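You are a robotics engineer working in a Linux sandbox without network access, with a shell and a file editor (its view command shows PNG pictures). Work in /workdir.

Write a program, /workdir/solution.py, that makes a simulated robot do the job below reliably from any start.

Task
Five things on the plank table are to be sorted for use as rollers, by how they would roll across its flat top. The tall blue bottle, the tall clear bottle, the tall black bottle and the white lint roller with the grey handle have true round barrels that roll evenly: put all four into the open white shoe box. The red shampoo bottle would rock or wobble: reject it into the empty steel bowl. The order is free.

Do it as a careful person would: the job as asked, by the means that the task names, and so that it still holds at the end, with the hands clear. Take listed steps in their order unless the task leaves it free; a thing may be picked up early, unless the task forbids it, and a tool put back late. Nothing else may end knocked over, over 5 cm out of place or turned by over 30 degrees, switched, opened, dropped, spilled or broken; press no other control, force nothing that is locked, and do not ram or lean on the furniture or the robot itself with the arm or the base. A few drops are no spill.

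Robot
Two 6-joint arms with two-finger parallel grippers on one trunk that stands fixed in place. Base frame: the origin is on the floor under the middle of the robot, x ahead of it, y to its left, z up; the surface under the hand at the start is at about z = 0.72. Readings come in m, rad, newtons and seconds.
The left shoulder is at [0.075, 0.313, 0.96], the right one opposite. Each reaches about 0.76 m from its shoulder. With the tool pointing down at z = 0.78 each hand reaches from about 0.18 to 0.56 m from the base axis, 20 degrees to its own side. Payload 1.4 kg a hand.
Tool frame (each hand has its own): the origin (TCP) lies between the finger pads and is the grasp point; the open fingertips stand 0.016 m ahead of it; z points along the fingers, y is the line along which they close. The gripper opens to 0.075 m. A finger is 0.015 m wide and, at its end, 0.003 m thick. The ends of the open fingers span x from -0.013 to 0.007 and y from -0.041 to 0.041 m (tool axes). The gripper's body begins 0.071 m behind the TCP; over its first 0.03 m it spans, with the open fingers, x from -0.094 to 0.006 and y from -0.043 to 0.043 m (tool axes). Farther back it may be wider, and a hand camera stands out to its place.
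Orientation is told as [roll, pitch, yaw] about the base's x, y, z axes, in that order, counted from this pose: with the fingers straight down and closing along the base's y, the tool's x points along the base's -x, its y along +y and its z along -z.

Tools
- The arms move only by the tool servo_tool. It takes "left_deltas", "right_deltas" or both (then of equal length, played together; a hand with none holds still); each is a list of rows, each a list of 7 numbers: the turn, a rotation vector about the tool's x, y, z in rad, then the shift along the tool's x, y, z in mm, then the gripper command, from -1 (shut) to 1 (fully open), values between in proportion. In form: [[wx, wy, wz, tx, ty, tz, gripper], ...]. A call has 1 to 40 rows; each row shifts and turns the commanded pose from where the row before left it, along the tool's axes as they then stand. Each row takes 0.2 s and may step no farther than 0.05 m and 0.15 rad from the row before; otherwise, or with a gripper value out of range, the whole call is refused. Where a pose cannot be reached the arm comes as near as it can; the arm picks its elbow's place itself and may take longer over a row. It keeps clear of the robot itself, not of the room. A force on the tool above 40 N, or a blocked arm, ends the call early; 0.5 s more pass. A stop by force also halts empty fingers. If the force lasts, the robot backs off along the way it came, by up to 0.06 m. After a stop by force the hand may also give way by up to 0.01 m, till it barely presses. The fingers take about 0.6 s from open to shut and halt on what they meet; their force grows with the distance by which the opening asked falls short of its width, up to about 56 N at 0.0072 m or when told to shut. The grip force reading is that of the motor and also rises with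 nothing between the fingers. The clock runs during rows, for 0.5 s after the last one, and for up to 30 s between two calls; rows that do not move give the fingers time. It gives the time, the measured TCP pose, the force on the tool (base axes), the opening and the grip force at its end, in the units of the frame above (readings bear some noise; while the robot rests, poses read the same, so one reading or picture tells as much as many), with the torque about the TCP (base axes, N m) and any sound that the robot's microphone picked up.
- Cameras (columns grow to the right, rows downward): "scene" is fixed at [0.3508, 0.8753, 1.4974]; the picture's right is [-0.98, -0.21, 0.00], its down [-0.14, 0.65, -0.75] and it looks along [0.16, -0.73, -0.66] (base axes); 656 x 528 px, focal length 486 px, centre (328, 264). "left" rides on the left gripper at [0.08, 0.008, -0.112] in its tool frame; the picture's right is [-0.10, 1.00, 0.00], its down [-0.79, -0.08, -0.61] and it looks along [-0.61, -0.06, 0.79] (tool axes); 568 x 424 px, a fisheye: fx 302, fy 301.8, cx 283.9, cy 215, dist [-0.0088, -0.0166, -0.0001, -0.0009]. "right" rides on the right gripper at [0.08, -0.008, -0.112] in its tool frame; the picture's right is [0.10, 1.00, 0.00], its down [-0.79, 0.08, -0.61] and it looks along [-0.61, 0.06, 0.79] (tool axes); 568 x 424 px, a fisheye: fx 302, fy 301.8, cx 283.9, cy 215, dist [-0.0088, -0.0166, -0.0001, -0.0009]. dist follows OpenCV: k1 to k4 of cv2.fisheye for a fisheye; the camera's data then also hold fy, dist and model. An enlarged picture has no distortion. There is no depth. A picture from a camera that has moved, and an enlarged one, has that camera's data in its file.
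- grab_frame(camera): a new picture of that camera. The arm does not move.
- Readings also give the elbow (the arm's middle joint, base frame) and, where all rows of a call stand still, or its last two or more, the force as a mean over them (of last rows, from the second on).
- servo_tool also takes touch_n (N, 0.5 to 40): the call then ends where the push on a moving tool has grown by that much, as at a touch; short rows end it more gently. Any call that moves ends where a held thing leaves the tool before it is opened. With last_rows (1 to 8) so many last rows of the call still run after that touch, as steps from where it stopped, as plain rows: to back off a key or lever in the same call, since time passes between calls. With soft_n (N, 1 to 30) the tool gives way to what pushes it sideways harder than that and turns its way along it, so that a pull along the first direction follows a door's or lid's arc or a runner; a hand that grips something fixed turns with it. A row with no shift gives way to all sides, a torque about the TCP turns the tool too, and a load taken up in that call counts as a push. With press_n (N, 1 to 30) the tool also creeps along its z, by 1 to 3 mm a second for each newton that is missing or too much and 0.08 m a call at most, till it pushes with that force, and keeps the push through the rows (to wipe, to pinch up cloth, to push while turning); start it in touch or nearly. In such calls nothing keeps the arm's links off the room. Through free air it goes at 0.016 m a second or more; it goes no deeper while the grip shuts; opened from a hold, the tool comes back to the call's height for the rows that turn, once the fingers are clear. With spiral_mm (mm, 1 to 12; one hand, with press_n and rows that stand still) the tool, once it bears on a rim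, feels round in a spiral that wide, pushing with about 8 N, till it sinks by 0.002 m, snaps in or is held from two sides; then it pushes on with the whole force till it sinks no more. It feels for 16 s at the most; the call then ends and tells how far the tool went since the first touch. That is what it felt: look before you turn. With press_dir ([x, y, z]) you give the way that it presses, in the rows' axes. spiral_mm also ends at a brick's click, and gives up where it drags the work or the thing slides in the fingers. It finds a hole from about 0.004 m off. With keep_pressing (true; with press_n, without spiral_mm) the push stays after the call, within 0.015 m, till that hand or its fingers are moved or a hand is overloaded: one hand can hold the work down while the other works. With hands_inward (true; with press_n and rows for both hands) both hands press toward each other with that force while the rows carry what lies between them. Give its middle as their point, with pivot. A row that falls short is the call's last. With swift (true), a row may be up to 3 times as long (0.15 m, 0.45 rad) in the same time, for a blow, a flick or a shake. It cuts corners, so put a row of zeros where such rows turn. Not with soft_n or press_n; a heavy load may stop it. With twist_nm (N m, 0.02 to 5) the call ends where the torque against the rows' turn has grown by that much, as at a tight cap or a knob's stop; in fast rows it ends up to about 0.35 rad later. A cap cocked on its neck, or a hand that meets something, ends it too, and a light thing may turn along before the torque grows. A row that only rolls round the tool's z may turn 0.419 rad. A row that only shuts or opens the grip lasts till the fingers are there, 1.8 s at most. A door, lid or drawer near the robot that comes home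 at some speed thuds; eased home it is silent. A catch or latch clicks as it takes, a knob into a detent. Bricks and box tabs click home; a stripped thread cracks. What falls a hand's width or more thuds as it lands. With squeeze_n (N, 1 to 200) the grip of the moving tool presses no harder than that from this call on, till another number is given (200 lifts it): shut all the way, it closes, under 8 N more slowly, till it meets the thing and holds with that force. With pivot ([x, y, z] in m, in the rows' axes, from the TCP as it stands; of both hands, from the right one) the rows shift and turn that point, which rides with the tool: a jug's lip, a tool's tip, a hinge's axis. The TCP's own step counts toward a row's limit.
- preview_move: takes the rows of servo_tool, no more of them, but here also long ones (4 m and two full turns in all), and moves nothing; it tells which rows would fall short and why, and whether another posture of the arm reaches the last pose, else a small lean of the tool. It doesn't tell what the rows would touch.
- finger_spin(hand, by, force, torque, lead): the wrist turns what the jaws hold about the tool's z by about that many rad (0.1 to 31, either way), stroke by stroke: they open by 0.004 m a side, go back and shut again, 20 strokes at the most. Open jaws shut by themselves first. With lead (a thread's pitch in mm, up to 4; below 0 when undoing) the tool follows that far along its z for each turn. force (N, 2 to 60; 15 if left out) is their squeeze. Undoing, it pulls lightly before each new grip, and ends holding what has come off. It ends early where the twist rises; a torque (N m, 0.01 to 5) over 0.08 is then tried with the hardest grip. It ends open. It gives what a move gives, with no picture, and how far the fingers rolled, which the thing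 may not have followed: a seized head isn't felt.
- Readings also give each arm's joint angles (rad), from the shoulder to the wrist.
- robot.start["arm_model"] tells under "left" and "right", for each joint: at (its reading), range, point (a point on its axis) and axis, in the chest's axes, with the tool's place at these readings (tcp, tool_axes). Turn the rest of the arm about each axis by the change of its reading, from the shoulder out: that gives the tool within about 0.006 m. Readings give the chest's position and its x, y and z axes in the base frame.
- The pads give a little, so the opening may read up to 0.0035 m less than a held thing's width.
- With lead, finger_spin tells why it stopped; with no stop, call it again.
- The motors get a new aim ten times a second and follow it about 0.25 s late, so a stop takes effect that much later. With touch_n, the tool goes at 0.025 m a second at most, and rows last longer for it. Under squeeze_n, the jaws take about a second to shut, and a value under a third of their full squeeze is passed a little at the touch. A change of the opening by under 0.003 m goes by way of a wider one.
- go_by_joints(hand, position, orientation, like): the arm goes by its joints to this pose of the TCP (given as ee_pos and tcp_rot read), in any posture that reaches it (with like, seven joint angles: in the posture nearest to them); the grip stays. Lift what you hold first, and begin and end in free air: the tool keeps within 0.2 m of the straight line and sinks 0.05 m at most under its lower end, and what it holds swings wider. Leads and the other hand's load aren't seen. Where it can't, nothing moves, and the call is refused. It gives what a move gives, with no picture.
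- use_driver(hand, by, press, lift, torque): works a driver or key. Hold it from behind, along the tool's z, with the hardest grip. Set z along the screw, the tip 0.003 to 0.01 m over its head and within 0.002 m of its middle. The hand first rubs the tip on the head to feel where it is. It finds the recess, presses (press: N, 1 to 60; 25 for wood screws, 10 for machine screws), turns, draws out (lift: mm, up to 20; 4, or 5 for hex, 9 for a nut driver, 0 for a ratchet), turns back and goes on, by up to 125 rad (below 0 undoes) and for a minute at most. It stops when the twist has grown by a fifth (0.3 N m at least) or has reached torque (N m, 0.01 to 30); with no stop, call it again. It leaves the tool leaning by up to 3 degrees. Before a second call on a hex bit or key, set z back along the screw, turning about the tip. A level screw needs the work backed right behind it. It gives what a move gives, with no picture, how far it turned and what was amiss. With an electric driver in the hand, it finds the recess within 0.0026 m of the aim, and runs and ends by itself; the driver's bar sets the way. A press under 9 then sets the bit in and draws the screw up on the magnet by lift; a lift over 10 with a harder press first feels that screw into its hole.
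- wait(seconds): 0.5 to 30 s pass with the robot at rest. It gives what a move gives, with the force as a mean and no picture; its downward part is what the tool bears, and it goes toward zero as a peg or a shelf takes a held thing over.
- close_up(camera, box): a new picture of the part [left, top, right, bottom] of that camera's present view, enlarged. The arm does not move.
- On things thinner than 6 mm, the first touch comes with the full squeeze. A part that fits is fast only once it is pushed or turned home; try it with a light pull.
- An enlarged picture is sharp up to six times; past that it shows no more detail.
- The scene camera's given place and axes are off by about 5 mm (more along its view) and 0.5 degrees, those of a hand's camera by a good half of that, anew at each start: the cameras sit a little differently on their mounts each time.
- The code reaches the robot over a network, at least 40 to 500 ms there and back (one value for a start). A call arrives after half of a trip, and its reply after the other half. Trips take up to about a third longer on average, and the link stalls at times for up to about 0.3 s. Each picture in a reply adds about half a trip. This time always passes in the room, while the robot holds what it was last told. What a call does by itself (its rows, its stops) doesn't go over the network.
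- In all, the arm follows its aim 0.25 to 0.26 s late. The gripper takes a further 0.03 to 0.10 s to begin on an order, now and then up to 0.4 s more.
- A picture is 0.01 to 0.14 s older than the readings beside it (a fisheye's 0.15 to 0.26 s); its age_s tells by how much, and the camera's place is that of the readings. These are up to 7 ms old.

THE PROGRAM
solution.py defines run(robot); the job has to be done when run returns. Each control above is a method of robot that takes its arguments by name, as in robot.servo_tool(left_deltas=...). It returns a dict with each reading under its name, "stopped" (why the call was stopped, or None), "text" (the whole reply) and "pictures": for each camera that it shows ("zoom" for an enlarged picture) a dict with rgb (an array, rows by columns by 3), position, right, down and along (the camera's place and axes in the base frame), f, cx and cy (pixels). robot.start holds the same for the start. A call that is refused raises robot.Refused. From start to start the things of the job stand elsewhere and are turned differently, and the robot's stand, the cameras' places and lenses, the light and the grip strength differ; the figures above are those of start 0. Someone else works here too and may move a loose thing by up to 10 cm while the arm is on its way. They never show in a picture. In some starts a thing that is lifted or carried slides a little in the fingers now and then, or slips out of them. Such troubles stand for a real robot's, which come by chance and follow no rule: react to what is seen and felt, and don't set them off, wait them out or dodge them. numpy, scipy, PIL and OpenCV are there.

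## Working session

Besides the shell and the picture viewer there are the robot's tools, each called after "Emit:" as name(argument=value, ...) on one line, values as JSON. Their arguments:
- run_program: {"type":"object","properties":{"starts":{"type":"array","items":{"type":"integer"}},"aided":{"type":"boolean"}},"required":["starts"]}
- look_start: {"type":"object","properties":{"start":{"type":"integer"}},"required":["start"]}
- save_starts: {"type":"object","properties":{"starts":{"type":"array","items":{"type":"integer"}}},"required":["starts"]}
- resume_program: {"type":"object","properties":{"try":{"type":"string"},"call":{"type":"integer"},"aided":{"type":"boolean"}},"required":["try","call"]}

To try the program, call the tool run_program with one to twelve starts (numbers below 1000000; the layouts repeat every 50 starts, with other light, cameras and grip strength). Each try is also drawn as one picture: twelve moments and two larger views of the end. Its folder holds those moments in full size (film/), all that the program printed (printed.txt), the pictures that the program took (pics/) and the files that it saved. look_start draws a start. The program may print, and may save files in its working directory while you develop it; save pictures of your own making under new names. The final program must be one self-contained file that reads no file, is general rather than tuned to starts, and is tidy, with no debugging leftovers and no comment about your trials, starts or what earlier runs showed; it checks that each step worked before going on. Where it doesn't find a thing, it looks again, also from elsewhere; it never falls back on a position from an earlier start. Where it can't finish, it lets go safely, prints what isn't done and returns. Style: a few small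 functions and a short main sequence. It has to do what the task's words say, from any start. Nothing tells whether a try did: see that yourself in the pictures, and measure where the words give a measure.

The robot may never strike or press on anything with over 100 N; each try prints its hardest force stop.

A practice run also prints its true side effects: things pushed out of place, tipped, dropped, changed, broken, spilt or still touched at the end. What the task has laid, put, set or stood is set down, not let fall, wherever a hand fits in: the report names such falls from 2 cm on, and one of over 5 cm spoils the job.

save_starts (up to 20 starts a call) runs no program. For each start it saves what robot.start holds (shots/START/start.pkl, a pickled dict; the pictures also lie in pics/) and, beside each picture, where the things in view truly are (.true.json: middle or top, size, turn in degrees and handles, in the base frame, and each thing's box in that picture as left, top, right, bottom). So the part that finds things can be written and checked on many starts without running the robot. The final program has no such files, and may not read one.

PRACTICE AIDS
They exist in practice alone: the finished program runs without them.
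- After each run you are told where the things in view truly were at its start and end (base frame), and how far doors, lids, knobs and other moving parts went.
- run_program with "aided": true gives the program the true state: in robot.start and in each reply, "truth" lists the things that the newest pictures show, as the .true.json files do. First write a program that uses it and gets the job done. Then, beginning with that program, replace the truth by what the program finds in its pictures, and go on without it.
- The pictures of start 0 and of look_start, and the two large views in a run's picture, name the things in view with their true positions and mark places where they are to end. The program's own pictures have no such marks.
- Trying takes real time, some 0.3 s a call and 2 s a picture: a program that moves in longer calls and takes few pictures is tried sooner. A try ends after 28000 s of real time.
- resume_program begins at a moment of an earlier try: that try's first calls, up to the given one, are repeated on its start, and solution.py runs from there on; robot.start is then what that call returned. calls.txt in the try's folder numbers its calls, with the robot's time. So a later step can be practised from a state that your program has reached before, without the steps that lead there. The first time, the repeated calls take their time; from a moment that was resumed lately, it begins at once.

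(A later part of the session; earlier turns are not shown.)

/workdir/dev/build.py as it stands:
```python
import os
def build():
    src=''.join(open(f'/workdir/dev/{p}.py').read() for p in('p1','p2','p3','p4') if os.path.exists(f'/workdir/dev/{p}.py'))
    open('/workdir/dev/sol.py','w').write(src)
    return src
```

Emit:
run_program(starts=[100,101,102,104,108,111,113,116], aided=true)

```text
start 100: the program ran to its end; ended at 751 s after 358 calls; force stops 0; side effects: none; picture: runs/018_start100/film.png
truly, at the start (base frame, m): lint roller middle [0.546, 0.444, 0.746], turned 110.0 degrees; shoe box middle [0.665, 0.207, 0.778], turned -1.0 degrees; empty black bottle middle [0.524, 0.051, 0.829], turned -89.0 degrees; empty clear bottle middle [0.438, 0.094, 0.819], turned -106.0 degrees; empty blue bottle middle [0.439, 0.249, 0.839], turned -16.0 degrees; red shampoo bottle middle [0.505, -0.085, 0.794], turned 156.0 degrees; bright steel rinse bowl middle [0.512, -0.33, 0.748], turned -27.0 degrees; lid middle [0.505, -0.085, 0.863], turned 156.0 degrees; lid middle [0.439, 0.249, 0.953], turned -16.0 degrees; lid middle [0.524, 0.051, 0.933], turned -89.0 degrees; lid middle [0.438, 0.094, 0.913], turned -106.0 degrees; green basket middle [0.752, -0.194, 0.751], turned 93.0 degrees; power strip switch middle [0.527, -0.602, 0.6], turned to 9.0 degrees (shut -9.0, open 9.0)
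truly, at the end (base frame, m): lint roller middle [0.651, 0.254, 0.832], turned 124.0 degrees; shoe box middle [0.665, 0.207, 0.778], turned -1.0 degrees; empty black bottle middle [0.589, 0.19, 0.833], turned -51.0 degrees; empty clear bottle middle [0.714, 0.221, 0.823], turned -93.0 degrees; empty blue bottle middle [0.316, 0.066, 0.03], turned -5.0 degrees; red shampoo bottle middle [0.517, -0.328, 0.798], turned 118.0 degrees; bright steel rinse bowl middle [0.512, -0.33, 0.748], turned -27.0 degrees; lid middle [0.517, -0.328, 0.867], turned 118.0 degrees; lid middle [0.589, 0.19, 0.937], turned -51.0 degrees
truly, parts that move: power strip switch turns from -9 (shut) to 9 (open) degrees: 9 at the start, 9 to 9 on the way, 9 at the end; clothes peg jaw turns from 0 (shut) to 15 (open) degrees: -0 at the start, -0 to -0 on the way, -0 at the end; clothes peg jaw turns from 0 (shut) to 15 (open) degrees: -0 at the start, -0 to -0 on the way, -0 at the end; clothes peg jaw turns from 0 (shut) to 15 (open) degrees: -0 at the start, -0 to -0 on the way, -0 at the end; clothes peg jaw turns from 0 (shut) to 15 (open) degrees: -0 at the start, -0 to -0 on the way, -0 at the end; clothes peg jaw turns from 0 (shut) to 15 (open) degrees: -0 at the start, -0 to -0 on the way, -0 at the end; soap pump slides from 0 (shut) to 13 (open) mm: -0 at the start, -0 to -0 on the way, -0 at the end; glass case lid turns from 0 (shut) to 105 (open) degrees: -0 at the start, -0 to -0 on the way, -0 at the end
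hack: let go
the lint roller is not where it was
the lint roller is not where it was
hack: let go
Not done: blue bottle

start 101: the program ran to its end; ended at 431 s after 207 calls; force stops 0; side effects: none; picture: runs/018_start101/film.png
truly, at the start (base frame, m): lint roller middle [0.542, 0.348, 0.746], turned 56.0 degrees; shoe box middle [0.692, 0.038, 0.778], turned 91.0 degrees; empty black bottle middle [0.501, -0.078, 0.829], turned 7.0 degrees; empty clear bottle middle [0.537, 0.041, 0.819], turned -172.0 degrees; empty blue bottle middle [0.493, 0.135, 0.839], turned -118.0 degrees; red shampoo bottle middle [0.535, -0.162, 0.794], turned 83.0 degrees; bright steel rinse bowl middle [0.554, -0.357, 0.748], turned 162.0 degrees; lid middle [0.501, -0.078, 0.933], turned 7.0 degrees; lid middle [0.535, -0.162, 0.863], turned 83.0 degrees; lid middle [0.537, 0.041, 0.913], turned -172.0 degrees; lid middle [0.493, 0.135, 0.953], turned -118.0 degrees
truly, at the end (base frame, m): lint roller middle [0.651, 0.145, 0.832], turned 166.0 degrees; shoe box middle [0.692, 0.038, 0.778], turned 91.0 degrees; empty black bottle middle [0.712, 0.122, 0.833], turned -4.0 degrees; empty clear bottle middle [0.682, 0.017, 0.823], turned 176.0 degrees; empty blue bottle middle [0.656, -0.049, 0.843], turned -121.0 degrees; red shampoo bottle middle [0.55, -0.374, 0.774], turned 6.0 degrees; bright steel rinse bowl middle [0.552, -0.352, 0.748], turned 160.0 degrees; lid middle [0.538, -0.44, 0.792], turned 6.0 degrees
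truly, parts that move: clothes peg jaw turns from 0 (shut) to 15 (open) degrees: -0 at the start, -0 to -0 on the way, -0 at the end; clothes peg jaw turns from 0 (shut) to 15 (open) degrees: -0 at the start, -0 to -0 on the way, -0 at the end; clothes peg jaw turns from 0 (shut) to 15 (open) degrees: -0 at the start, -0 to -0 on the way, -0 at the end; clothes peg jaw turns from 0 (shut) to 15 (open) degrees: -0 at the start, -0 to -0 on the way, -0 at the end; clothes peg jaw turns from 0 (shut) to 15 (open) degrees: -0 at the start, -0 to -0 on the way, -0 at the end; glass case lid turns from 0 (shut) to 105 (open) degrees: -0 at the start, -0 to -0 on the way, -0 at the end; soap pump slides from 0 (shut) to 13 (open) mm: -0 at the start, -0 to -0 on the way, -0 at the end; stain remover spray trigger turns from 0 (shut) to 20 (open) degrees: -0 at the start, -0 to -0 on the way, -0 at the end
hack: let go
hack: let go
All five things are sorted.

start 102: the program ran to its end; ended at 664 s after 293 calls; force stops 0; side effects: none; picture: runs/018_start102/film.png
truly, at the start (base frame, m): lint roller middle [0.566, 0.314, 0.746], turned -5.0 degrees; shoe box middle [0.712, 0.105, 0.778], turned 90.0 degrees; empty black bottle middle [0.531, -0.026, 0.829], turned -86.0 degrees; empty clear bottle middle [0.498, 0.071, 0.819], turned 111.0 degrees; empty blue bottle middle [0.547, 0.227, 0.839], turned 80.0 degrees; red shampoo bottle middle [0.651, -0.106, 0.794], turned 171.0 degrees; bright steel rinse bowl middle [0.581, -0.4, 0.748], turned 121.0 degrees; lid middle [0.531, -0.026, 0.933], turned -86.0 degrees; lid middle [0.498, 0.071, 0.913], turned 111.0 degrees; lid middle [0.547, 0.227, 0.953], turned 80.0 degrees; lid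 middle [0.651, -0.106, 0.863], turned 171.0 degrees
truly, at the end (base frame, m): lint roller middle [0.668, 0.149, 0.832], turned -140.0 degrees; shoe box middle [0.712, 0.105, 0.778], turned 90.0 degrees; empty black bottle middle [0.703, 0.002, 0.833], turned -87.0 degrees; empty clear bottle middle [0.703, 0.083, 0.823], turned 124.0 degrees; empty blue bottle middle [0.733, 0.19, 0.843], turned 81.0 degrees; red shampoo bottle middle [0.583, -0.399, 0.798], turned 127.0 degrees; bright steel rinse bowl middle [0.581, -0.4, 0.748], turned 121.0 degrees; lid middle [0.583, -0.399, 0.867], turned 127.0 degrees
truly, parts that move: clothes peg jaw turns from 0 (shut) to 15 (open) degrees: -0 at the start, -0 to -0 on the way, -0 at the end; clothes peg jaw turns from 0 (shut) to 15 (open) degrees: -0 at the start, -0 to -0 on the way, -0 at the end; clothes peg jaw turns from 0 (shut) to 15 (open) degrees: -0 at the start, -0 to -0 on the way, -0 at the end; clothes peg jaw turns from 0 (shut) to 15 (open) degrees: -0 at the start, -0 to -0 on the way, -0 at the end; clothes peg jaw turns from 0 (shut) to 15 (open) degrees: -0 at the start, -0 to -0 on the way, -0 at the end; clothes peg jaw turns from 0 (shut) to 15 (open) degrees: -0 at the start, -0 to -0 on the way, -0 at the end; soap pump slides from 0 (shut) to 13 (open) mm: -0 at the start, -0 to -0 on the way, -0 at the end; stain remover spray trigger turns from 0 (shut) to 20 (open) degrees: -0 at the start, -0 to -0 on the way, -0 at the end
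hack: let go
hack: let go
the lint roller is not where it was
All five things are sorted.

start 104: the program ran to its end; ended at 362 s after 272 calls; force stops 0; side effects: none; picture: runs/018_start104/film.png
truly, at the start (base frame, m): lint roller middle [0.479, 0.295, 0.746], turned 13.0 degrees; shoe box middle [0.612, 0.055, 0.778], turned 90.0 degrees; empty black bottle middle [0.443, -0.058, 0.829], turned -116.0 degrees; empty clear bottle middle [0.418, 0.036, 0.819], turned 124.0 degrees; empty blue bottle middle [0.414, 0.157, 0.839], turned -61.0 degrees; red shampoo bottle middle [0.442, -0.186, 0.794], turned -16.0 degrees; bright steel rinse bowl middle [0.5, -0.372, 0.748], turned -173.0 degrees; lid middle [0.414, 0.157, 0.953], turned -61.0 degrees; lid middle [0.418, 0.036, 0.913], turned 124.0 degrees; lid middle [0.443, -0.058, 0.933], turned -116.0 degrees; lid middle [0.442, -0.186, 0.863], turned -16.0 degrees
truly, at the end (base frame, m): lint roller middle [0.479, 0.295, 0.746], turned 13.0 degrees; shoe box middle [0.612, 0.055, 0.778], turned 90.0 degrees; empty black bottle middle [0.443, -0.058, 0.829], turned -116.0 degrees; empty clear bottle middle [0.418, 0.036, 0.819], turned 124.0 degrees; empty blue bottle middle [0.414, 0.157, 0.839], turned -61.0 degrees; red shampoo bottle middle [0.366, -0.29, 0.753], turned -66.0 degrees; bright steel rinse bowl middle [0.5, -0.372, 0.748], turned -173.0 degrees; lid middle [0.303, -0.32, 0.752], turned -66.0 degrees; lid middle [0.414, 0.157, 0.953], turned -61.0 degrees; lid middle [0.418, 0.036, 0.913], turned 124.0 degrees; lid middle [0.443, -0.058, 0.933], turned -116.0 degrees; green basket middle [0.702, -0.294, 0.751], turned 93.0 degrees
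truly, parts that move: clothes peg jaw turns from 0 (shut) to 15 (open) degrees: -0 at the start, -0 to -0 on the way, -0 at the end; clothes peg jaw turns from 0 (shut) to 15 (open) degrees: -0 at the start, -0 to -0 on the way, -0 at the end; clothes peg jaw turns from 0 (shut) to 15 (open) degrees: -0 at the start, -0 to -0 on the way, -0 at the end; clothes peg jaw turns from 0 (shut) to 15 (open) degrees: -0 at the start, -0 to -0 on the way, -0 at the end; clothes peg jaw turns from 0 (shut) to 15 (open) degrees: -0 at the start, -0 to -0 on the way, -0 at the end; clothes peg jaw turns from 0 (shut) to 15 (open) degrees: -0 at the start, -0 to -0 on the way, -0 at the end
hack: let go
the right hand doesn't get to the red shampoo bottle
the right hand doesn't get to the red shampoo bottle
the right hand doesn't get to the red shampoo bottle
the right hand doesn't get to the red shampoo bottle
the right hand doesn't get to the red shampoo bottle
the right hand doesn't get to the red shampoo bottle
the right hand doesn't get to the red shampoo bottle
the right hand doesn't get to the red shampoo bottle
DEV ABORT

start 108: the program ran to its end; ended at 520 s after 262 calls; force stops 0; side effects: none; picture: runs/018_start108/film.png
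truly, at the start (base frame, m): lint roller middle [0.56, 0.395, 0.746], turned 25.0 degrees; shoe box middle [0.712, 0.155, 0.778], turned 90.0 degrees; empty black bottle middle [0.532, 0.025, 0.829], turned -124.0 degrees; empty clear bottle middle [0.543, 0.124, 0.819], turned -38.0 degrees; empty blue bottle middle [0.565, 0.233, 0.839], turned -8.0 degrees; red shampoo bottle middle [0.557, -0.076, 0.794], turned -35.0 degrees; bright steel rinse bowl middle [0.601, -0.298, 0.748], turned -97.0 degrees; lid middle [0.557, -0.076, 0.863], turned -35.0 degrees; lid middle [0.532, 0.025, 0.933], turned -124.0 degrees; lid middle [0.565, 0.233, 0.953], turned -8.0 degrees; clothes peg jaw middle [0.808, -0.254, 0.729], turned to -0.0 degrees (shut 0.0, open 15.0); green basket middle [0.802, -0.194, 0.751], turned 93.0 degrees; clothes peg jaw middle [0.805, -0.227, 0.729], turned to -0.0 degrees (shut 0.0, open 15.0); clothes peg middle [0.804, -0.247, 0.729], turned 176.0 degrees; clothes peg middle [0.801, -0.22, 0.729], turned -177.0 degrees
truly, at the end (base frame, m): lint roller middle [0.706, 0.242, 0.832], turned 139.0 degrees; shoe box middle [0.712, 0.155, 0.778], turned 90.0 degrees; empty black bottle middle [0.53, 0.024, 0.797], turned -82.0 degrees; empty clear bottle middle [0.708, 0.09, 0.823], turned -25.0 degrees; empty blue bottle middle [0.733, 0.176, 0.843], turned -8.0 degrees; red shampoo bottle middle [0.607, -0.3, 0.798], turned -54.0 degrees; bright steel rinse bowl middle [0.601, -0.298, 0.748], turned -97.0 degrees; lid middle [0.607, -0.3, 0.867], turned -54.0 degrees
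truly, parts that move: clothes peg jaw turns from 0 (shut) to 15 (open) degrees: -0 at the start, -0 to -0 on the way, -0 at the end; clothes peg jaw turns from 0 (shut) to 15 (open) degrees: -0 at the start, -0 to -0 on the way, -0 at the end; clothes peg jaw turns from 0 (shut) to 15 (open) degrees: -0 at the start, -0 to -0 on the way, -0 at the end; clothes peg jaw turns from 0 (shut) to 15 (open) degrees: -0 at the start, -0 to -0 on the way, -0 at the end; clothes peg jaw turns from 0 (shut) to 15 (open) degrees: -0 at the start, -0 to -0 on the way, -0 at the end; clothes peg jaw turns from 0 (shut) to 15 (open) degrees: -0 at the start, -0 to -0 on the way, -0 at the end; soap pump slides from 0 (shut) to 13 (open) mm: -0 at the start, -0 to -0 on the way, -0 at the end; glass case lid turns from 0 (shut) to 105 (open) degrees: -0 at the start, -0 to -0 on the way, -0 at the end
hack: let go
hack: let go
Not done: black bottle

start 111: the program ran to its end; ended at 838 s after 408 calls; force stops 1, the hardest at 40 N; side effects: none; picture: runs/018_start111/film.png
truly, at the start (base frame, m): lint roller middle [0.552, 0.335, 0.746], turned -163.0 degrees; shoe box middle [0.662, 0.105, 0.778], turned 90.0 degrees; empty black bottle middle [0.5, -0.007, 0.829], turned 158.0 degrees; empty clear bottle middle [0.52, 0.08, 0.819], turned 90.0 degrees; empty blue bottle middle [0.481, 0.189, 0.839], turned 177.0 degrees; red shampoo bottle middle [0.449, -0.101, 0.794], turned -15.0 degrees; bright steel rinse bowl middle [0.518, -0.396, 0.748], turned -139.0 degrees; lid middle [0.449, -0.101, 0.863], turned -15.0 degrees; lid middle [0.5, -0.007, 0.933], turned 158.0 degrees; lid middle [0.52, 0.08, 0.913], turned 90.0 degrees; lid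 middle [0.481, 0.189, 0.953], turned 177.0 degrees
truly, at the end (base frame, m): lint roller middle [0.653, 0.17, 0.832], turned 171.0 degrees; shoe box middle [0.662, 0.105, 0.778], turned 90.0 degrees; empty black bottle middle [0.657, 0.017, 0.833], turned 171.0 degrees; empty clear bottle middle [0.691, 0.103, 0.823], turned 103.0 degrees; empty blue bottle middle [0.413, -0.474, 0.03], turned -50.0 degrees; red shampoo bottle middle [0.522, -0.394, 0.798], turned -56.0 degrees; bright steel rinse bowl middle [0.518, -0.396, 0.748], turned -139.0 degrees; lid middle [0.522, -0.394, 0.867], turned -56.0 degrees
truly, parts that move: clothes peg jaw turns from 0 (shut) to 15 (open) degrees: -0 at the start, -0 to -0 on the way, -0 at the end; clothes peg jaw turns from 0 (shut) to 15 (open) degrees: -0 at the start, -0 to -0 on the way, -0 at the end; clothes peg jaw turns from 0 (shut) to 15 (open) degrees: -0 at the start, -0 to -0 on the way, -0 at the end; clothes peg jaw turns from 0 (shut) to 15 (open) degrees: -0 at the start, -0 to -0 on the way, -0 at the end; clothes peg jaw turns from 0 (shut) to 15 (open) degrees: -0 at the start, -0 to -0 on the way, -0 at the end; glass case lid turns from 0 (shut) to 105 (open) degrees: -0 at the start, -0 to -0 on the way, -0 at the end; clothes peg jaw turns from 0 (shut) to 15 (open) degrees: -0 at the start, -0 to -0 on the way, -0 at the end; soap pump slides from 0 (shut) to 13 (open) mm: -0 at the start, -0 to -0 on the way, -0 at the end
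the right hand has lost its load
hack: let go
hack: let go
the lint roller is not where it was
Not done: blue bottle

start 113: the program ran to its end; ended at 562 s after 306 calls; force stops 0; side effects: none; picture: runs/018_start113/film.png
truly, at the start (base frame, m): lint roller middle [0.508, 0.302, 0.746], turned 157.0 degrees; shoe box middle [0.662, 0.055, 0.778], turned 90.0 degrees; empty black bottle middle [0.455, -0.06, 0.829], turned 173.0 degrees; empty clear bottle middle [0.485, 0.033, 0.819], turned -62.0 degrees; empty blue bottle middle [0.434, 0.116, 0.839], turned -179.0 degrees; red shampoo bottle middle [0.497, -0.145, 0.794], turned 94.0 degrees; bright steel rinse bowl middle [0.539, -0.395, 0.748], turned 55.0 degrees; lid middle [0.455, -0.06, 0.933], turned 173.0 degrees; lid middle [0.485, 0.033, 0.913], turned -63.0 degrees; lid middle [0.497, -0.145, 0.863], turned 94.0 degrees; lid middle [0.434, 0.116, 0.953], turned -179.0 degrees
truly, at the end (base frame, m): lint roller middle [0.619, 0.165, 0.832], turned 169.0 degrees; shoe box middle [0.662, 0.055, 0.778], turned 90.0 degrees; empty black bottle middle [0.654, -0.028, 0.833], turned 145.0 degrees; empty clear bottle middle [0.655, 0.098, 0.823], turned -114.0 degrees; empty blue bottle middle [0.628, 0.03, 0.843], turned -179.0 degrees; red shampoo bottle middle [0.546, -0.393, 0.798], turned -26.0 degrees; bright steel rinse bowl middle [0.539, -0.392, 0.748], turned 59.0 degrees; lid middle [0.546, -0.393, 0.867], turned -26.0 degrees; lid middle [0.628, 0.03, 0.957], turned -179.0 degrees; lid middle [0.655, 0.098, 0.917], turned -114.0 degrees
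truly, parts that move: clothes peg jaw turns from 0 (shut) to 15 (open) degrees: -0 at the start, -0 to -0 on the way, -0 at the end; clothes peg jaw turns from 0 (shut) to 15 (open) degrees: -0 at the start, -0 to -0 on the way, -0 at the end; clothes peg jaw turns from 0 (shut) to 15 (open) degrees: -0 at the start, -0 to -0 on the way, -0 at the end; clothes peg jaw turns from 0 (shut) to 15 (open) degrees: -0 at the start, -0 to -0 on the way, -0 at the end; clothes peg jaw turns from 0 (shut) to 15 (open) degrees: -0 at the start, -0 to -0 on the way, -0 at the end; clothes peg jaw turns from 0 (shut) to 15 (open) degrees: -0 at the start, -0 to -0 on the way, -0 at the end; soap pump slides from 0 (shut) to 13 (open) mm: -0 at the start, -0 to -0 on the way, -0 at the end; glass case lid turns from 0 (shut) to 105 (open) degrees: -0 at the start, -0 to -0 on the way, -0 at the end
hack: let go
stopped in row 24 (right hand): the held thing left the tool; the commanded pose is now the measured one
hack: let go
All five things are sorted.

start 116: the program ran to its end; ended at 548 s after 196 calls; force stops 0; side effects: none; picture: runs/018_start116/film.png
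truly, at the start (base frame, m): lint roller middle [0.462, 0.344, 0.746], turned -61.0 degrees; shoe box middle [0.612, 0.055, 0.778], turned 90.0 degrees; empty black bottle middle [0.455, -0.159, 0.829], turned 4.0 degrees; empty clear bottle middle [0.413, 0.024, 0.819], turned 113.0 degrees; empty blue bottle middle [0.426, 0.178, 0.839], turned 128.0 degrees; red shampoo bottle middle [0.445, -0.247, 0.794], turned 164.0 degrees; bright steel rinse bowl middle [0.502, -0.438, 0.748], turned 73.0 degrees; lid middle [0.426, 0.178, 0.953], turned 128.0 degrees; lid middle [0.455, -0.159, 0.933], turned 4.0 degrees; lid middle [0.413, 0.024, 0.913], turned 113.0 degrees; lid middle [0.445, -0.247, 0.863], turned 164.0 degrees; soap pump middle [0.665, 0.475, 0.854], slid to -0.0 (shut 0.0, open 0.013)
truly, at the end (base frame, m): lint roller middle [0.605, 0.14, 0.832], turned 164.0 degrees; shoe box middle [0.613, 0.055, 0.778], turned 90.0 degrees; empty black bottle middle [0.469, -0.045, 0.749], turned 18.0 degrees; empty clear bottle middle [0.637, -0.027, 0.823], turned 94.0 degrees; empty blue bottle middle [0.478, 0.118, 0.75], turned 11.0 degrees; red shampoo bottle middle [0.464, -0.199, 0.753], turned -156.0 degrees; bright steel rinse bowl middle [0.502, -0.451, 0.748], turned 73.0 degrees; lid middle [0.436, -0.135, 0.752], turned -156.0 degrees; lid middle [0.438, 0.054, 0.749], turned 18.0 degrees
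truly, parts that move: soap pump slides from 0 (shut) to 13 (open) mm: -0 at the start, -0 to -0 on the way, -0 at the end; clothes peg jaw turns from 0 (shut) to 15 (open) degrees: -0 at the start, -0 to -0 on the way, -0 at the end; clothes peg jaw turns from 0 (shut) to 15 (open) degrees: -0 at the start, -0 to -0 on the way, -0 at the end; clothes peg jaw turns from 0 (shut) to 15 (open) degrees: -0 at the start, -0 to -0 on the way, -0 at the end; clothes peg jaw turns from 0 (shut) to 15 (open) degrees: -0 at the start, -0 to -0 on the way, -0 at the end; clothes peg jaw turns from 0 (shut) to 15 (open) degrees: -0 at the start, -0 to -0 on the way, -0 at the end; clothes peg jaw turns from 0 (shut) to 15 (open) degrees: -0 at the start, -0 to -0 on the way, -0 at the end; glass case lid turns from 0 (shut) to 105 (open) degrees: -0 at the start, -0 to -0 on the way, -0 at the end
hack: let go
hack: let go
stopped in row 5 (right hand): the held thing left the tool; the commanded pose is now the measured one
the left hand has lost its load
Not done: red shampoo bottle, black bottle, blue bottle
```

```bash
cd /workdir/dev; for s in 104 108 116; do echo == $s; grep -v "GRASP" ../runs/018_start$s/dev.txt | grep -v " L[0-9][0-9] \(put\|set_do\|take\)" | cut -c1-215 | head -40; done
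```

```text
== 104
  0.0 TRAVEL go_to_lookout l 0 1 4 7 11 14 18 21 25 28 30 min 0
  3.1 TRAVEL go_to_lookout r 1 2 4 6 8 10 13 15 17 19 21 min 1
  6.2 L00 survey 17s blu 2,0,1 1.9/94|red 1,0,1 2.8/75|ste 2,1,0 2.6/97|sho 2,0,0 1.5/84|bla 2,0,1 2.1/82|lin 1,0,0 1.5/81|cle 1,0,1 2.2/84
  6.2 MOVE red shampoo bottle right merit 24 h 0.138 gamma 55 
 37.5 L02 reach_ 3s blu 3,1,1 1.6/95|red 4,2,1 2.4/67|ste 5,2,0 2.2/97|sho 3,1,0 1.3/85|bla 4,1,1 1.9/76|lin 2,1,0 1.3/83|cle 3,1,1 2.2/77
 43.7 L03 reach_ 3s blu 3,1,1 1.6/95|red 5,2,1 2.4/68|ste 5,2,0 2.3/95|sho 3,1,0 1.3/85|bla 4,1,1 1.9/77|lin 2,1,0 1.3/84|cle 3,1,1 2.2/77
 49.6 HACK drop red shampoo bottle 0.62
 57.7 SETBACK hack: let go
 57.7 L05 abando 5s blu 3,0,1 1.6/96|red 40,12,0 1.6/59|ste 6,2,0 2.4/97|sho 4,0,0 1.6/83|bla 5,1,1 1.6/82|lin 3,0,0 1.3/84|cle 3,0,1 1.4/85
 66.4 L06 survey 4s blu 3,0,1 2.0/94|red 3,0,0 2.2/85|ste 6,2,0 2.8/97|sho 3,0,0 1.6/84|bla 4,1,1 2.0/86|lin 2,0,0 1.5/81|cle 3,0,1 2.1/85
 66.4 MOVE red shampoo bottle right merit 21 h 0.143 gamma 155 
 82.6 REACH right hand out of reach, approached as far as the arm can: row 2 (row 2: the arm would meet the robot's body; short by 0.01 m and 0.0 rad)
 84.8 REACH right hand out of reach, approached as far as the arm can: row 1 (row 1: the arm would meet the robot's body; short by 0.004 m and 0.0 rad)
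 84.8 L08 reach_ 2s blu 3,0,1 2.2/92|red 2,0,0 2.5/81|ste 5,1,0 2.5/96|sho 2,0,0 1.2/83|bla 3,0,1 1.0/81|lin 2,0,0 1.5/82|cle 1,1,1 1.7/83
 90.0 REACH right hand out of reach, approached as far as the arm can: row 2 (row 2: the arm would meet the robot's body; short by 0.025 m and 0.0 rad)
 90.0 L09 reach_ 3s blu 3,0,1 2.1/94|red 2,0,0 2.5/81|ste 5,1,0 2.5/96|sho 2,0,0 1.2/83|bla 3,0,1 1.0/81|lin 1,0,0 1.5/82|cle 1,1,1 1.7/83
 95.8 REACH right hand out of reach, approached as far as the arm can: row 2 (row 2: the arm would meet the robot's body; short by 0.025 m and 0.0 rad)
 95.8 L10 reach_ 3s blu 3,0,1 2.1/92|red 2,0,0 2.5/81|ste 5,1,0 2.5/96|sho 2,0,0 1.2/82|bla 3,0,1 1.1/81|lin 1,0,0 1.5/82|cle 1,1,1 1.7/82
 95.8 SETBACK the right hand doesn't get to the red shampoo bottle
104.8 L11 survey 2s blu 2,0,1 2.0/94|red 2,0,0 2.2/86|ste 4,1,0 2.8/97|sho 2,0,0 1.6/85|bla 3,0,1 2.0/85|lin 1,0,0 1.5/84|cle 2,0,1 2.1/85
104.8 MOVE red shampoo bottle right merit 21 h 0.143 gamma 155 
117.5 REACH right hand out of reach, approached as far as the arm can: row 2 (row 2: the arm would meet the robot's body; short by 0.011 m and 0.0 rad)
119.9 REACH right hand out of reach, approached as far as the arm can: row 2 (row 2: the arm would meet the robot's body; short by 0.025 m and 0.0 rad)
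119.9 L13 reach_ 2s blu 2,0,1 2.1/93|red 2,0,0 2.5/81|ste 4,1,0 2.5/96|sho 2,0,0 1.2/82|bla 3,0,1 1.1/77|lin 1,0,0 1.5/83|cle 1,1,1 1.7/82
124.9 REACH right hand out of reach, approached as far as the arm can: row 2 (row 2: the arm would meet the robot's body; short by 0.025 m and 0.0 rad)
124.9 L14 reach_ 2s blu 2,0,1 2.1/94|red 2,0,0 2.5/81|ste 4,1,0 2.5/96|sho 2,0,0 1.2/81|bla 3,0,1 1.1/79|lin 1,0,0 1.5/83|cle 0,1,1 1.7/83
129.7 REACH right hand out of reach, approached as far as the arm can: row 2 (row 2: the arm would meet the robot's body; short by 0.025 m and 0.0 rad)
129.7 L15 reach_ 2s blu 2,0,1 2.1/93|red 2,0,0 2.5/81|ste 4,1,0 2.5/96|sho 2,0,0 1.2/81|bla 3,0,1 1.1/76|lin 1,0,0 1.5/84|cle 0,1,1 1.7/82
129.7 SETBACK the right hand doesn't get to the red shampoo bottle
138.1 L16 survey 2s blu 2,0,1 2.0/95|red 1,0,0 2.2/85|ste 4,1,0 2.8/97|sho 2,0,0 1.6/86|bla 3,0,1 2.1/83|lin 1,0,0 1.5/81|cle 1,0,1 2.1/85
138.1 MOVE red shampoo bottle right merit 20 h 0.143 gamma 155 
150.2 REACH right hand out of reach, approached as far as the arm can: row 2 (row 2: the arm would meet the robot's body; short by 0.013 m and 0.0 rad)
152.7 REACH right hand out of reach, approached as far as the arm can: row 2 (row 2: the arm would meet the robot's body; short by 0.025 m and 0.0 rad)
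152.7 L18 reach_ 2s blu 2,0,1 2.2/92|red 1,0,0 2.5/80|ste 4,1,0 2.5/96|sho 2,0,0 1.2/83|bla 2,0,1 1.1/78|lin 1,0,0 1.5/82|cle 0,1,1 1.7/82
157.7 REACH right hand out of reach, approached as far as the arm can: row 2 (row 2: the arm would meet the robot's body; short by 0.024 m and 0.0 rad)
157.7 L19 reach_ 2s blu 2,0,1 2.1/93|red 2,0,0 2.5/81|ste 4,1,0 2.5/96|sho 2,0,0 1.2/82|bla 2,0,1 1.1/77|lin 1,0,0 1.5/82|cle 0,1,1 1.7/83
162.8 REACH right hand out of reach, approached as far as the arm can: row 2 (row 2: the arm would meet the robot's body; short by 0.024 m and 0.0 rad)
162.8 L20 reach_ 2s blu 2,0,1 2.1/92|red 1,0,0 2.5/80|ste 4,1,0 2.5/96|sho 2,0,0 1.2/83|bla 2,0,1 1.1/79|lin 1,0,0 1.5/82|cle 0,1,1 1.7/83
162.8 SETBACK the right hand doesn't get to the red shampoo bottle
171.3 L21 survey 2s blu 2,0,1 2.0/94|red 1,0,0 2.2/85|ste 3,1,0 2.8/97|sho 2,0,0 1.6/83|bla 2,0,1 2.1/84|lin 1,0,0 1.5/81|cle 1,0,1 2.1/85
== 108
  8.6 L00 survey 32s blu -1,0,1 1.5/85|red 0,0,1 2.2/83|ste 0,2,0 2.6/98|sho 0,2,0 1.4/86|bla 0,0,1 2.6/85|lin -1,2,0 1.9/80|cle -1,0,1 2.0/78
  8.6 MOVE red shampoo bottle right merit 24 h 0.138 gamma 55 
 53.6 L02 reach_ 2s blu -1,0,1 1.9/83|red 0,1,1 1.7/77|ste 0,1,0 1.7/98|sho 0,2,0 0.9/82|bla 0,0,1 1.6/82|lin -1,1,0 2.2/75|cle -1,1,1 1.9/71
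 59.8 HACK drop red shampoo bottle 0.53
 68.6 SETBACK hack: let go
 68.6 L04 abando 3s blu -1,0,1 1.5/87|red 0,0,1 1.5/76|ste 0,1,0 1.9/98|sho 0,1,0 1.2/86|bla -1,0,1 1.6/83|lin -1,1,0 1.7/80|cle -2,0,1 1.2/79
 76.7 L05 survey 2s blu -1,0,1 1.5/86|red 0,0,1 2.1/81|ste 0,1,0 2.6/98|sho 0,1,0 1.4/86|bla 0,0,1 2.6/87|lin -1,0,0 1.9/80|cle -1,0,1 2.0/77
 76.7 MOVE red shampoo bottle right merit 24 h 0.138 gamma 55 
 93.7 L07 reach_ 2s blu -2,0,1 1.5/86|red 0,0,1 1.7/75|ste 0,0,0 1.9/97|sho 0,1,0 1.1/86|bla -1,0,1 1.6/80|lin -1,0,0 1.7/81|cle -2,0,1 1.5/76
127.2 RELEASE red shampoo bottle at [ 606. -299.  725.] tilt 1.3 w 0.0282
135.3 L11 survey 2s blu -2,-1,1 1.6/86|red 0,0,0 2.2/71|ste 0,0,0 2.3/95|sho 0,0,0 1.4/86|bla -1,-1,1 2.6/85|lin -2,0,0 1.9/79|cle -2,0,1 2.1/78
135.3 MOVE clear bottle left merit 22 h 0.187 gamma 25 
156.6 L13 reach_ 2s blu -1,0,1 0.8/77|red 0,0,0 2.4/75|ste 0,0,0 2.3/92|sho 0,0,0 1.3/88|bla 0,-1,1 2.6/87|lin -1,0,0 0.4/79|cle -1,-1,1 1.2/70
194.5 RELEASE clear bottle at [708.  90. 722.] tilt 2.1 w 0.0306
204.7 L17 survey 2s blu 0,0,1 2.1/90|red 0,0,0 2.4/72|ste 0,0,0 2.4/95|sho 1,0,0 1.5/87|bla 0,0,1 2.8/86|lin 0,0,0 2.0/80|cle 0,-1,0 2.1/78
204.7 MOVE black bottle left merit 14 h 0.207 gamma 10 
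224.3 L19 reach_ 2s blu 0,0,1 0.8/85|red 0,0,0 2.6/76|ste 0,0,0 2.6/91|sho 1,0,0 1.3/88|bla 0,-1,1 2.1/87|lin 0,0,0 0.8/79|cle 0,0,0 1.9/83
230.2 HACK drop black bottle 0.55
238.8 SETBACK hack: let go
238.8 L21 abando 4s blu 0,-1,1 0.9/87|red 0,0,0 1.9/72|ste 0,0,0 1.8/97|sho 1,0,0 1.2/84|bla 8,29,-47 1.6/67|lin 0,1,0 0.5/79|cle 0,0,0 1.6/80
249.0 L22 survey 5s blu 0,0,1 2.2/90|red 0,0,0 2.4/72|ste 0,0,0 2.4/94|sho 1,0,0 1.6/83|bla 8,29,-47 2.4/48|lin 0,0,0 2.0/79|cle 0,0,0 2.1/77
249.0 MOVE blue bottle left merit -6 h 0.227 gamma 10 
275.6 L24 reach_ 2s blu 0,-1,1 1.5/88|red 0,0,0 1.9/74|ste 0,0,0 1.8/98|sho 1,0,0 1.4/83|bla 8,29,-47 1.6/68|lin 0,1,0 0.7/82|cle 0,0,0 1.8/75
281.6 L25 reach_ 2s blu 0,-1,1 1.6/82|red 0,0,0 1.9/73|ste 0,0,0 1.9/96|sho 1,0,0 1.5/84|bla 7,29,-47 1.6/69|lin 0,2,0 0.7/81|cle 0,0,0 1.8/75
317.4 RELEASE blue bottle at [732. 176. 725.] tilt 0.6 w 0.0302
326.1 L29 survey 4s blu 0,0,0 1.7/86|red 0,0,0 2.3/73|ste 0,0,0 2.4/94|sho 1,0,0 1.6/81|bla 8,29,-47 2.5/48|lin 1,0,0 2.2/76|cle 0,0,0 2.1/74
326.1 MOVE lint roller left merit -7 h 0.181 gamma -175 staged
347.9 L31 reach_ 2s blu 0,0,0 1.2/87|red 0,0,0 1.9/74|ste 0,0,0 1.8/98|sho 0,0,0 1.2/84|bla 7,29,-47 1.6/68|lin 0,0,0 1.3/68|cle 0,0,0 1.5/75
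382.3 RELEASE lint roller at [570. 293. 737.] tilt 90.4 w 0.0291
390.8 L35 survey 5s blu 0,0,0 1.6/87|red 0,0,0 2.3/73|ste 0,0,0 2.4/93|sho 1,0,0 1.6/82|bla 7,29,-47 2.4/50|lin 0,-1,0 2.5/78|cle 0,0,0 2.1/73
390.8 MOVE lint roller left merit -4 h 0.175 gamma 25 
417.4 L37 reach_ 2s blu 0,0,0 1.2/86|red 0,0,0 1.9/74|ste 0,0,0 1.8/98|sho 1,0,0 1.2/84|bla 7,30,-47 1.7/65|lin 0,0,0 2.0/73|cle 0,0,0 1.4/75
461.2 RELEASE lint roller at [707. 242. 722.] tilt 2.2 w 0.0294
469.7 L41 survey 5s blu 1,0,0 1.5/87|red 0,0,0 2.3/72|ste 0,0,0 2.4/94|sho 2,0,0 1.6/81|bla 8,29,-47 2.4/48|lin 1,0,0 1.5/49|cle 1,0,0 2.1/74
481.9 L42 survey 8s blu 1,0,0 2.1/88|red 0,0,0 2.6/74|ste 1,0,0 2.3/97|sho 2,0,0 1.8/79|bla 8,28,-47 1.8/57|lin 1,0,0 2.2/53|cle 0,0,0 2.2/78
493.5 TRAVEL go_to_lookout r 33 33 33 33 33 32 29 25 22 18 16 min 16
503.9 L43 survey 5s blu 1,0,0 1.8/82|red 0,0,0 2.7/74|ste 0,0,0 2.7/94|sho 2,0,0 1.7/82|bla 8,29,-47 2.3/44|lin 1,0,0 2.0/55|cle 1,0,0 2.1/67
517.7 L44 survey 5s blu 1,0,0 1.5/87|red 0,0,0 2.3/72|ste 0,0,0 2.4/96|sho 2,0,0 1.6/81|bla 8,29,-47 2.5/48|lin 1,0,0 1.5/51|cle 1,0,0 2.1/76
517.7 END real 1025s cpu 194s
== 116
  0.0 TRAVEL go_to_lookout l 1 3 5 8 12 15 18 22 25 28 30 min 1
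 10.6 L00 survey 21s blu 1,0,1 1.9/93|red 3,0,1 2.6/82|ste 4,1,0 2.3/94|sho 2,0,0 1.5/81|bla 2,0,1 2.8/82|lin 0,0,0 2.3/72|cle 1,0,1 2.2/83
 10.6 MOVE red shampoo bottle right merit 23 h 0.138 gamma 40 
 47.5 L02 reach_ 2s blu 0,0,1 1.9/86|red 1,1,1 2.2/80|ste 3,1,0 1.6/92|sho 0,0,0 1.3/79|bla 1,0,1 2.2/86|lin 0,0,0 2.0/68|cle 0,0,1 2.5/76
 54.3 L03 reach_ 2s blu 0,0,1 1.8/92|red 1,1,1 2.2/82|ste 3,1,0 1.6/91|sho 0,0,0 1.3/78|bla 1,0,1 2.2/83|lin 0,0,0 2.0/68|cle 0,0,1 2.5/74
 60.8 HACK drop red shampoo bottle 0.62
 70.4 SETBACK hack: let go
 70.4 L05 abando 8s blu -1,0,1 1.5/94|red 0,2,0 1.7/79|ste 2,2,0 2.3/89|sho 0,0,0 1.3/81|bla 0,1,0 0.5/70|lin 0,0,0 1.9/70|cle 0,0,1 1.5/83
 83.8 L06 survey 2s blu 0,0,1 1.9/93|red 0,2,0 2.7/83|ste 2,2,0 2.7/93|sho 0,0,0 1.6/80|bla -1,2,0 1.2/72|lin 0,0,0 2.3/72|cle 0,0,1 2.2/71
 83.8 MOVE blue bottle right merit -4 h 0.227 gamma 25 
130.9 L08 reach_ 2s blu 0,0,1 1.7/90|red 0,2,0 1.6/79|ste 2,2,0 2.0/92|sho 0,0,0 1.1/80|bla 0,1,0 0.3/70|lin 0,0,0 2.3/71|cle 0,0,1 1.2/88
137.4 HACK drop blue bottle 0.59
148.1 SETBACK hack: let go
148.1 L10 abando 7s blu 2,-1,0 1.0/96|red 2,3,0 1.6/80|ste 3,2,0 2.0/92|sho 1,0,0 1.1/81|bla 2,2,0 0.5/57|lin 1,-1,0 1.9/68|cle 5,0,1 1.5/83
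162.4 L11 survey 2s blu 1,-1,0 1.4/93|red 1,1,0 2.6/85|ste 2,2,0 2.7/94|sho 1,0,0 1.6/84|bla 1,1,0 1.2/66|lin 1,0,0 2.5/70|cle 1,0,1 2.3/74
162.4 MOVE red shampoo bottle right merit 12 h 0.143 gamma 155 
209.7 L13 reach_ 2s blu 0,-1,0 1.0/95|red -1,1,0 1.8/75|ste 0,2,0 1.6/72|sho 0,0,0 1.3/77|bla -1,2,0 1.0/65|lin 0,0,0 1.9/69|cle -1,0,1 1.5/84
216.3 L14 reach_ 2s blu -1,-1,0 1.0/95|red -1,1,0 1.6/75|ste 0,1,0 1.6/72|sho 0,0,0 1.3/77|bla -1,1,0 1.0/70|lin 0,-1,0 1.9/69|cle -1,0,1 1.5/84
223.2 STOP stopped in row 5 (right hand): the held thing left the tool; the commanded pose is now the measured one
223.2 SETBACK stopped in row 5 (right hand): the held thing left the tool; the commanded pose is now the measured one
223.2 L15 abando 3s blu 0,-1,0 1.1/95|red -1,2,0 2.1/79|ste 0,2,0 1.2/90|sho 0,0,0 1.3/81|bla -1,1,0 0.8/67|lin 0,0,0 1.9/70|cle -1,0,1 1.5/84
234.0 L16 survey 2s blu 0,-1,0 1.4/94|red -1,1,0 2.6/84|ste 0,2,0 2.7/94|sho 0,0,0 1.6/83|bla -1,2,0 1.0/66|lin 0,0,0 2.4/70|cle -1,0,1 2.2/75
234.0 MOVE clear bottle right merit -8 h 0.187 gamma 25 
280.1 L18 reach_ 2s blu 0,-1,0 1.5/91|red 0,2,0 1.0/72|ste 0,2,0 1.2/89|sho 0,0,0 1.4/82|bla 0,2,0 0.4/56|lin 0,0,0 2.7/70|cle 0,0,1 1.9/71
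320.5 RELEASE clear bottle at [635. -26. 723.] tilt 1.3 w 0.0304
329.1 L22 survey 2s blu 0,-1,0 1.6/93|red 0,1,0 2.6/85|ste 1,2,0 2.7/93|sho 0,0,0 1.5/82|bla 0,1,0 1.8/65|lin 0,0,0 2.5/70|cle 0,0,0 1.8/71
329.1 MOVE lint roller left merit -5 h 0.176 gamma 40 
369.5 L24 reach_ 2s blu 0,-1,0 0.6/88|red 0,1,0 1.7/84|ste 1,1,0 1.7/93|sho 0,0,0 1.0/80|bla 0,1,0 0.9/69|lin 1,0,0 2.0/72|cle 1,0,0 1.2/75
376.2 SETBACK the left hand has lost its load
376.2 L25 abando 3s blu 0,-1,0 0.8/91|red 0,1,0 1.7/83|ste 1,1,0 1.7/93|sho 0,0,0 1.0/80|bla 0,1,0 1.0/73|lin 0,0,0 2.3/72|cle 1,0,0 1.2/73
388.8 L26 survey 2s blu 0,-1,0 1.5/93|red 0,1,0 2.5/85|ste 1,1,0 2.7/93|sho 0,0,0 1.4/83|bla 0,0,0 1.9/67|lin 0,0,0 2.5/71|cle 0,0,0 2.0/73
388.8 MOVE lint roller left merit -8 h 0.176 gamma 40 
435.0 L28 reach_ 2s blu 0,-1,0 0.6/89|red 0,1,0 1.7/84|ste 1,2,0 1.7/93|sho 0,0,0 1.0/81|bla 0,0,0 1.0/75|lin 0,0,0 2.0/72|cle 0,0,0 1.2/72
483.3 RELEASE lint roller at [606. 140. 724.] tilt 1.6 w 0.0295
491.3 L32 survey 3s blu 0,-2,0 1.6/94|red 0,1,0 2.5/84|ste 1,1,0 2.7/93|sho 1,0,0 1.4/81|bla 0,0,0 1.9/67|lin 0,0,0 2.0/70|cle 1,0,0 2.0/70
507.4 L33 survey 2s blu 0,-2,0 1.2/93|red 0,2,0 1.5/81|ste 1,2,0 1.6/92|sho 1,0,0 1.5/80|bla 0,0,0 1.1/66|lin 1,0,0 2.2/66|cle 1,0,0 2.3/79
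529.5 L34 survey 2s blu 0,-1,0 1.8/93|red 0,1,0 2.4/82|ste 2,1,0 2.3/85|sho 1,0,0 1.6/83|bla 0,0,0 1.8/65|lin 1,0,0 1.9/65|cle 1,0,0 1.7/76
540.8 L35 survey 2s blu 0,-2,0 1.7/94|red 0,1,0 2.5/84|ste 1,1,0 2.7/93|sho 0,0,0 1.4/81|bla 0,0,0 1.9/67|lin 0,0,0 2.0/69|cle 0,0,0 2.0/72
540.8 END real 1128s cpu 316s
```

```bash
cd /workdir/dev; cat show.py calls.py util.py t31.py
```

```text
from util import *
import importlib,os;S=importlib.import_module(os.environ.get("M","sol"))
# show.py out zoom RUN:N:cam[:thing] ...   cam in s,l,r,h(holder); crop round thing if given
ims=[];z=float(sys.argv[1])
for a in sys.argv[3:]:
    run,n,cams,*th=a.split(':');R='/workdir/runs/'+run
    start=pickle.load(open(R+'/start.pkl','rb'));d=pickle.load(open(R+'/look%02d.pkl'%int(n),'rb'))
    sc=restore(S,start,d['after'])
    for c in cams:
        m=sc.holder if c=='h' else sc.mounts['slr'.index(c)]
        v=S.View(d['pics'][m.name],m);zz=z*(2 if th and m is sc.mounts[0] else 1);im=overlay(S,sc,v,zz)
        if th:
            t=[t for t in sc.things if t.name.startswith(th[0])][0]
            u,w=np.clip(v.pixels(S.apply(S.invert(v.camera()),S.middle(t)[None]))[0],0,v.size)*zz;u,w=int(u),int(w)
            im=cv2.copyMakeBorder(im,230,230,230,230,0)[w:w+460,u:u+460].copy()
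        cv2.putText(im,a[4:]+' '+c,(4,14),0,.5,(255,255,0),1);ims.append(im)
mont(ims,int(sys.argv[2]),'m1.png',1)
import pickle,sys
C=pickle.load(open(f'/workdir/runs/{sys.argv[1]}/calls.pkl','rb'))
for c in C:
    if float(sys.argv[2])<=c[0]<=float(sys.argv[3]): print(c[0],c[1][0],c[2],c[3],c[4],c[5],c[6],(c[7] or '')[11:17])
import sys,json,pickle,time
sys.path.insert(0,'/workdir/dev');sys.path.insert(0,'/workdir')
import numpy as np,cv2
np.set_printoptions(suppress=True,linewidth=220)
from mont import mont
NAMES={'blue bottle':'empty blue bottle','black bottle':'empty black bottle','clear bottle':'empty clear bottle','steel bowl':'bright steel rinse bowl'}
def truth_of(s):
    T={}
    for c in('scene','left','right'):
        for o in json.load(open(f'/workdir/shots/{s}/pics/000_{c}.true.json'))['things']: T[o['name']]=o
    return T
class Fake:
    def __init__(s,d): s.start=d
def overlay(S,sc,view,z=1):
    im=(255*(view.rgb[...,::-1]/255.)**.7).astype(np.uint8);im=cv2.resize(im,None,fx=z,fy=z,interpolation=cv2.INTER_CUBIC)
    sc.cover([view],sc.known())
    for t in sc.known():
        _,px,n,far,shown,tint=view.trace(t,S.invert(view.camera())@t.pose)
        for (u,v),s,c in zip(px,shown,tint):
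            if abs(u)<2000 and abs(v)<2000: cv2.circle(im,(int(((u+.5)*z-.5)*16),int(((v+.5)*z-.5)*16)),20 if s else 10,((0,255,0) if c>.5 else (0,255,255)) if s else (0,0,255),-1,cv2.LINE_AA,4)
    return im
def true_pose(S,t,o):
    c=np.array(o['centre']);y=np.radians(o['yaw'])
    if t.name=='lint roller': return S.resting(t,np.array([c[0],c[1],y+np.pi,np.pi/2]))
    return S.shift([c[0],c[1],.72])@S.turn(S.Z,y if t.name=='shoe box' else 0.)
def restore(S,start,st,only_readings=False):
    import copy
    sc=S.Scene(Fake(start));by={t.name:t for t in sc.things}
    for m in sc.mounts:
        for k,v in st['mounts'][m.name].items():
            if not only_readings or k in('reading','width','aim','opening'): setattr(m,k,copy.deepcopy(v))
    if not only_readings:
        for t in sc.things:
            t.pose=st['poses'][t.name]
        sc.held=by.get(st['held']);sc.holder={a.name:a for a in sc.arms}.get(st['holder']);sc.in_hand=st['in_hand'];sc.clutter=st['clutter'];sc.table=st['table'];sc.cov=st['cov'].copy();sc.last_seen={by[k]:v for k,v in st['last'].items()}
    return sc
def report(S,sc,T):
    out=[];sc.cover(sc.views,sc.known())
    for t in sc.things:
        o=T.get(NAMES.get(t.name,t.name))
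        if t.pose is None: out.append(t.name[:3]+' ---');continue
        sh,m=S.tally(sc.views,t,t.pose,.003)
        e='%d,%d'%tuple((S.middle(t)-o['centre'])[:2]*1000) if o else '?'
        out.append('%s %s %.1f/%d'%(t.name[:3],e,sh,100*m/max(sh,1e-6)))
    return '|'.join(out)
def surveys():
    import glob
    out=[]
    for f in sorted(glob.glob('/workdir/runs/*/survey.pkl')):
        start,data=pickle.load(open(f,'rb'));s=int(f.split('start')[1].split('/')[0])
        out.append((s,start,data,truth_of(s%50)))
    for f in sorted(glob.glob('/workdir/runs/*/look00.pkl')):
        s=int(f.split('start')[1].split('/')[0])
        if s not in [o[0] for o in out] and s%50<30: out.append((s,pickle.load(open(f.replace('look00','start'),'rb')),[pickle.load(open(f,'rb'))],truth_of(s%50)))
    return out
# full sequential replay: t31.py module k n [pattern]
from util import *
import importlib,glob
from build import build;build()
S=importlib.import_module(sys.argv[1]);k,n=int(sys.argv[2]),int(sys.argv[3])
for e in sys.argv[5:]: exec(e)
for R in sorted(glob.glob('/workdir/runs/'+sys.argv[4]))[k::n]:
    start=pickle.load(open(R+'/start.pkl','rb'));sc=S.Scene(Fake(start));by={t.name:t for t in sc.things};rec=[];old=None
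    for f in sorted(glob.glob(R+'/look*.pkl'),key=lambda f:int(f.split('look')[1][:-4]))[:48]:
        d=pickle.load(open(f,'rb'));b=d['before'];T=d['truth']
        if b['held'] and not sc.held:
            if by[b['held']].pose is None: break
            sc.hold({a.name:a for a in sc.arms}[b['holder']],by[b['held']])
        if sc.held and not b['held']:
            t=sc.held;sc.held=None;P=b['poses'][t.name]
            if P is None: t.pose=None
            else: sc.place(t,S.shift((sc.box.pose-b['poses']['shoe box'])[:3,3])@P)
        for a in sc.arms:
            for key in('reading','width','aim','opening'): setattr(a,key,b['mounts'][a.name][key])
        pre=[a.pose() for a in sc.arms];box=sc.box.pose;ends={t:S.ends(t) for t in sc.known(but=sc.held)}
        sc.take_in([S.View(d['pics'][m.name],m) for m in sc.mounts])
        E={t.name:(S.middle(t)-T[NAMES.get(t.name,t.name)]['centre'])*1000 if t.pose is not None else np.full(3,99) for t in sc.things if NAMES.get(t.name,t.name) in T}
        jump=max([0]+[1000*S.norm(S.ends(t)-p).max() for t,p in ends.items() if t.pose is not None])
        corr=max([0]+[1000*S.norm((a.pose()-p)[:3,3]-(sc.box.pose-box)[:3,3]) for a,p in zip(sc.arms,pre) if box is not None and sc.box.pose is not None])
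        rec.append(dict(n=f[-6:-4],tag=d['tag'],E=E,jump=jump,corr=corr,held=sc.held and sc.held.name,err=[a.error.copy() for a in sc.arms]))
    pickle.dump(rec,open('rep/%s_%s.pkl'%(sys.argv[1],R.split('/')[-1]),'wb'))
    G=np.array([np.median(list(r['E'].values()),0)[:2] for r in rec])
    rel=np.array([max(np.abs(e[:2]-g).max() for nme,e in r['E'].items() if nme!=r['held']) for r,g in zip(rec,G)])
    hz=np.array([r['E'][r['held']][2] for r in rec if r['tag']=='set_down' and r['held'] in r['E']])
    print(R[-11:],'gauge max %d end %s'%(S.norm(G).max(),G[-1].round()),'rel med %.1f max %d'%(np.median(rel),rel.max()),'corr med %.1f'%np.median([r['corr'] for r in rec]),[(r['n'],int(r['corr'])) for r in rec if r['corr']>8],'jumps',[(r['n'],int(r['jump'])) for r in rec if r['jump']>9],'hz',hz.round(),flush=True)
```

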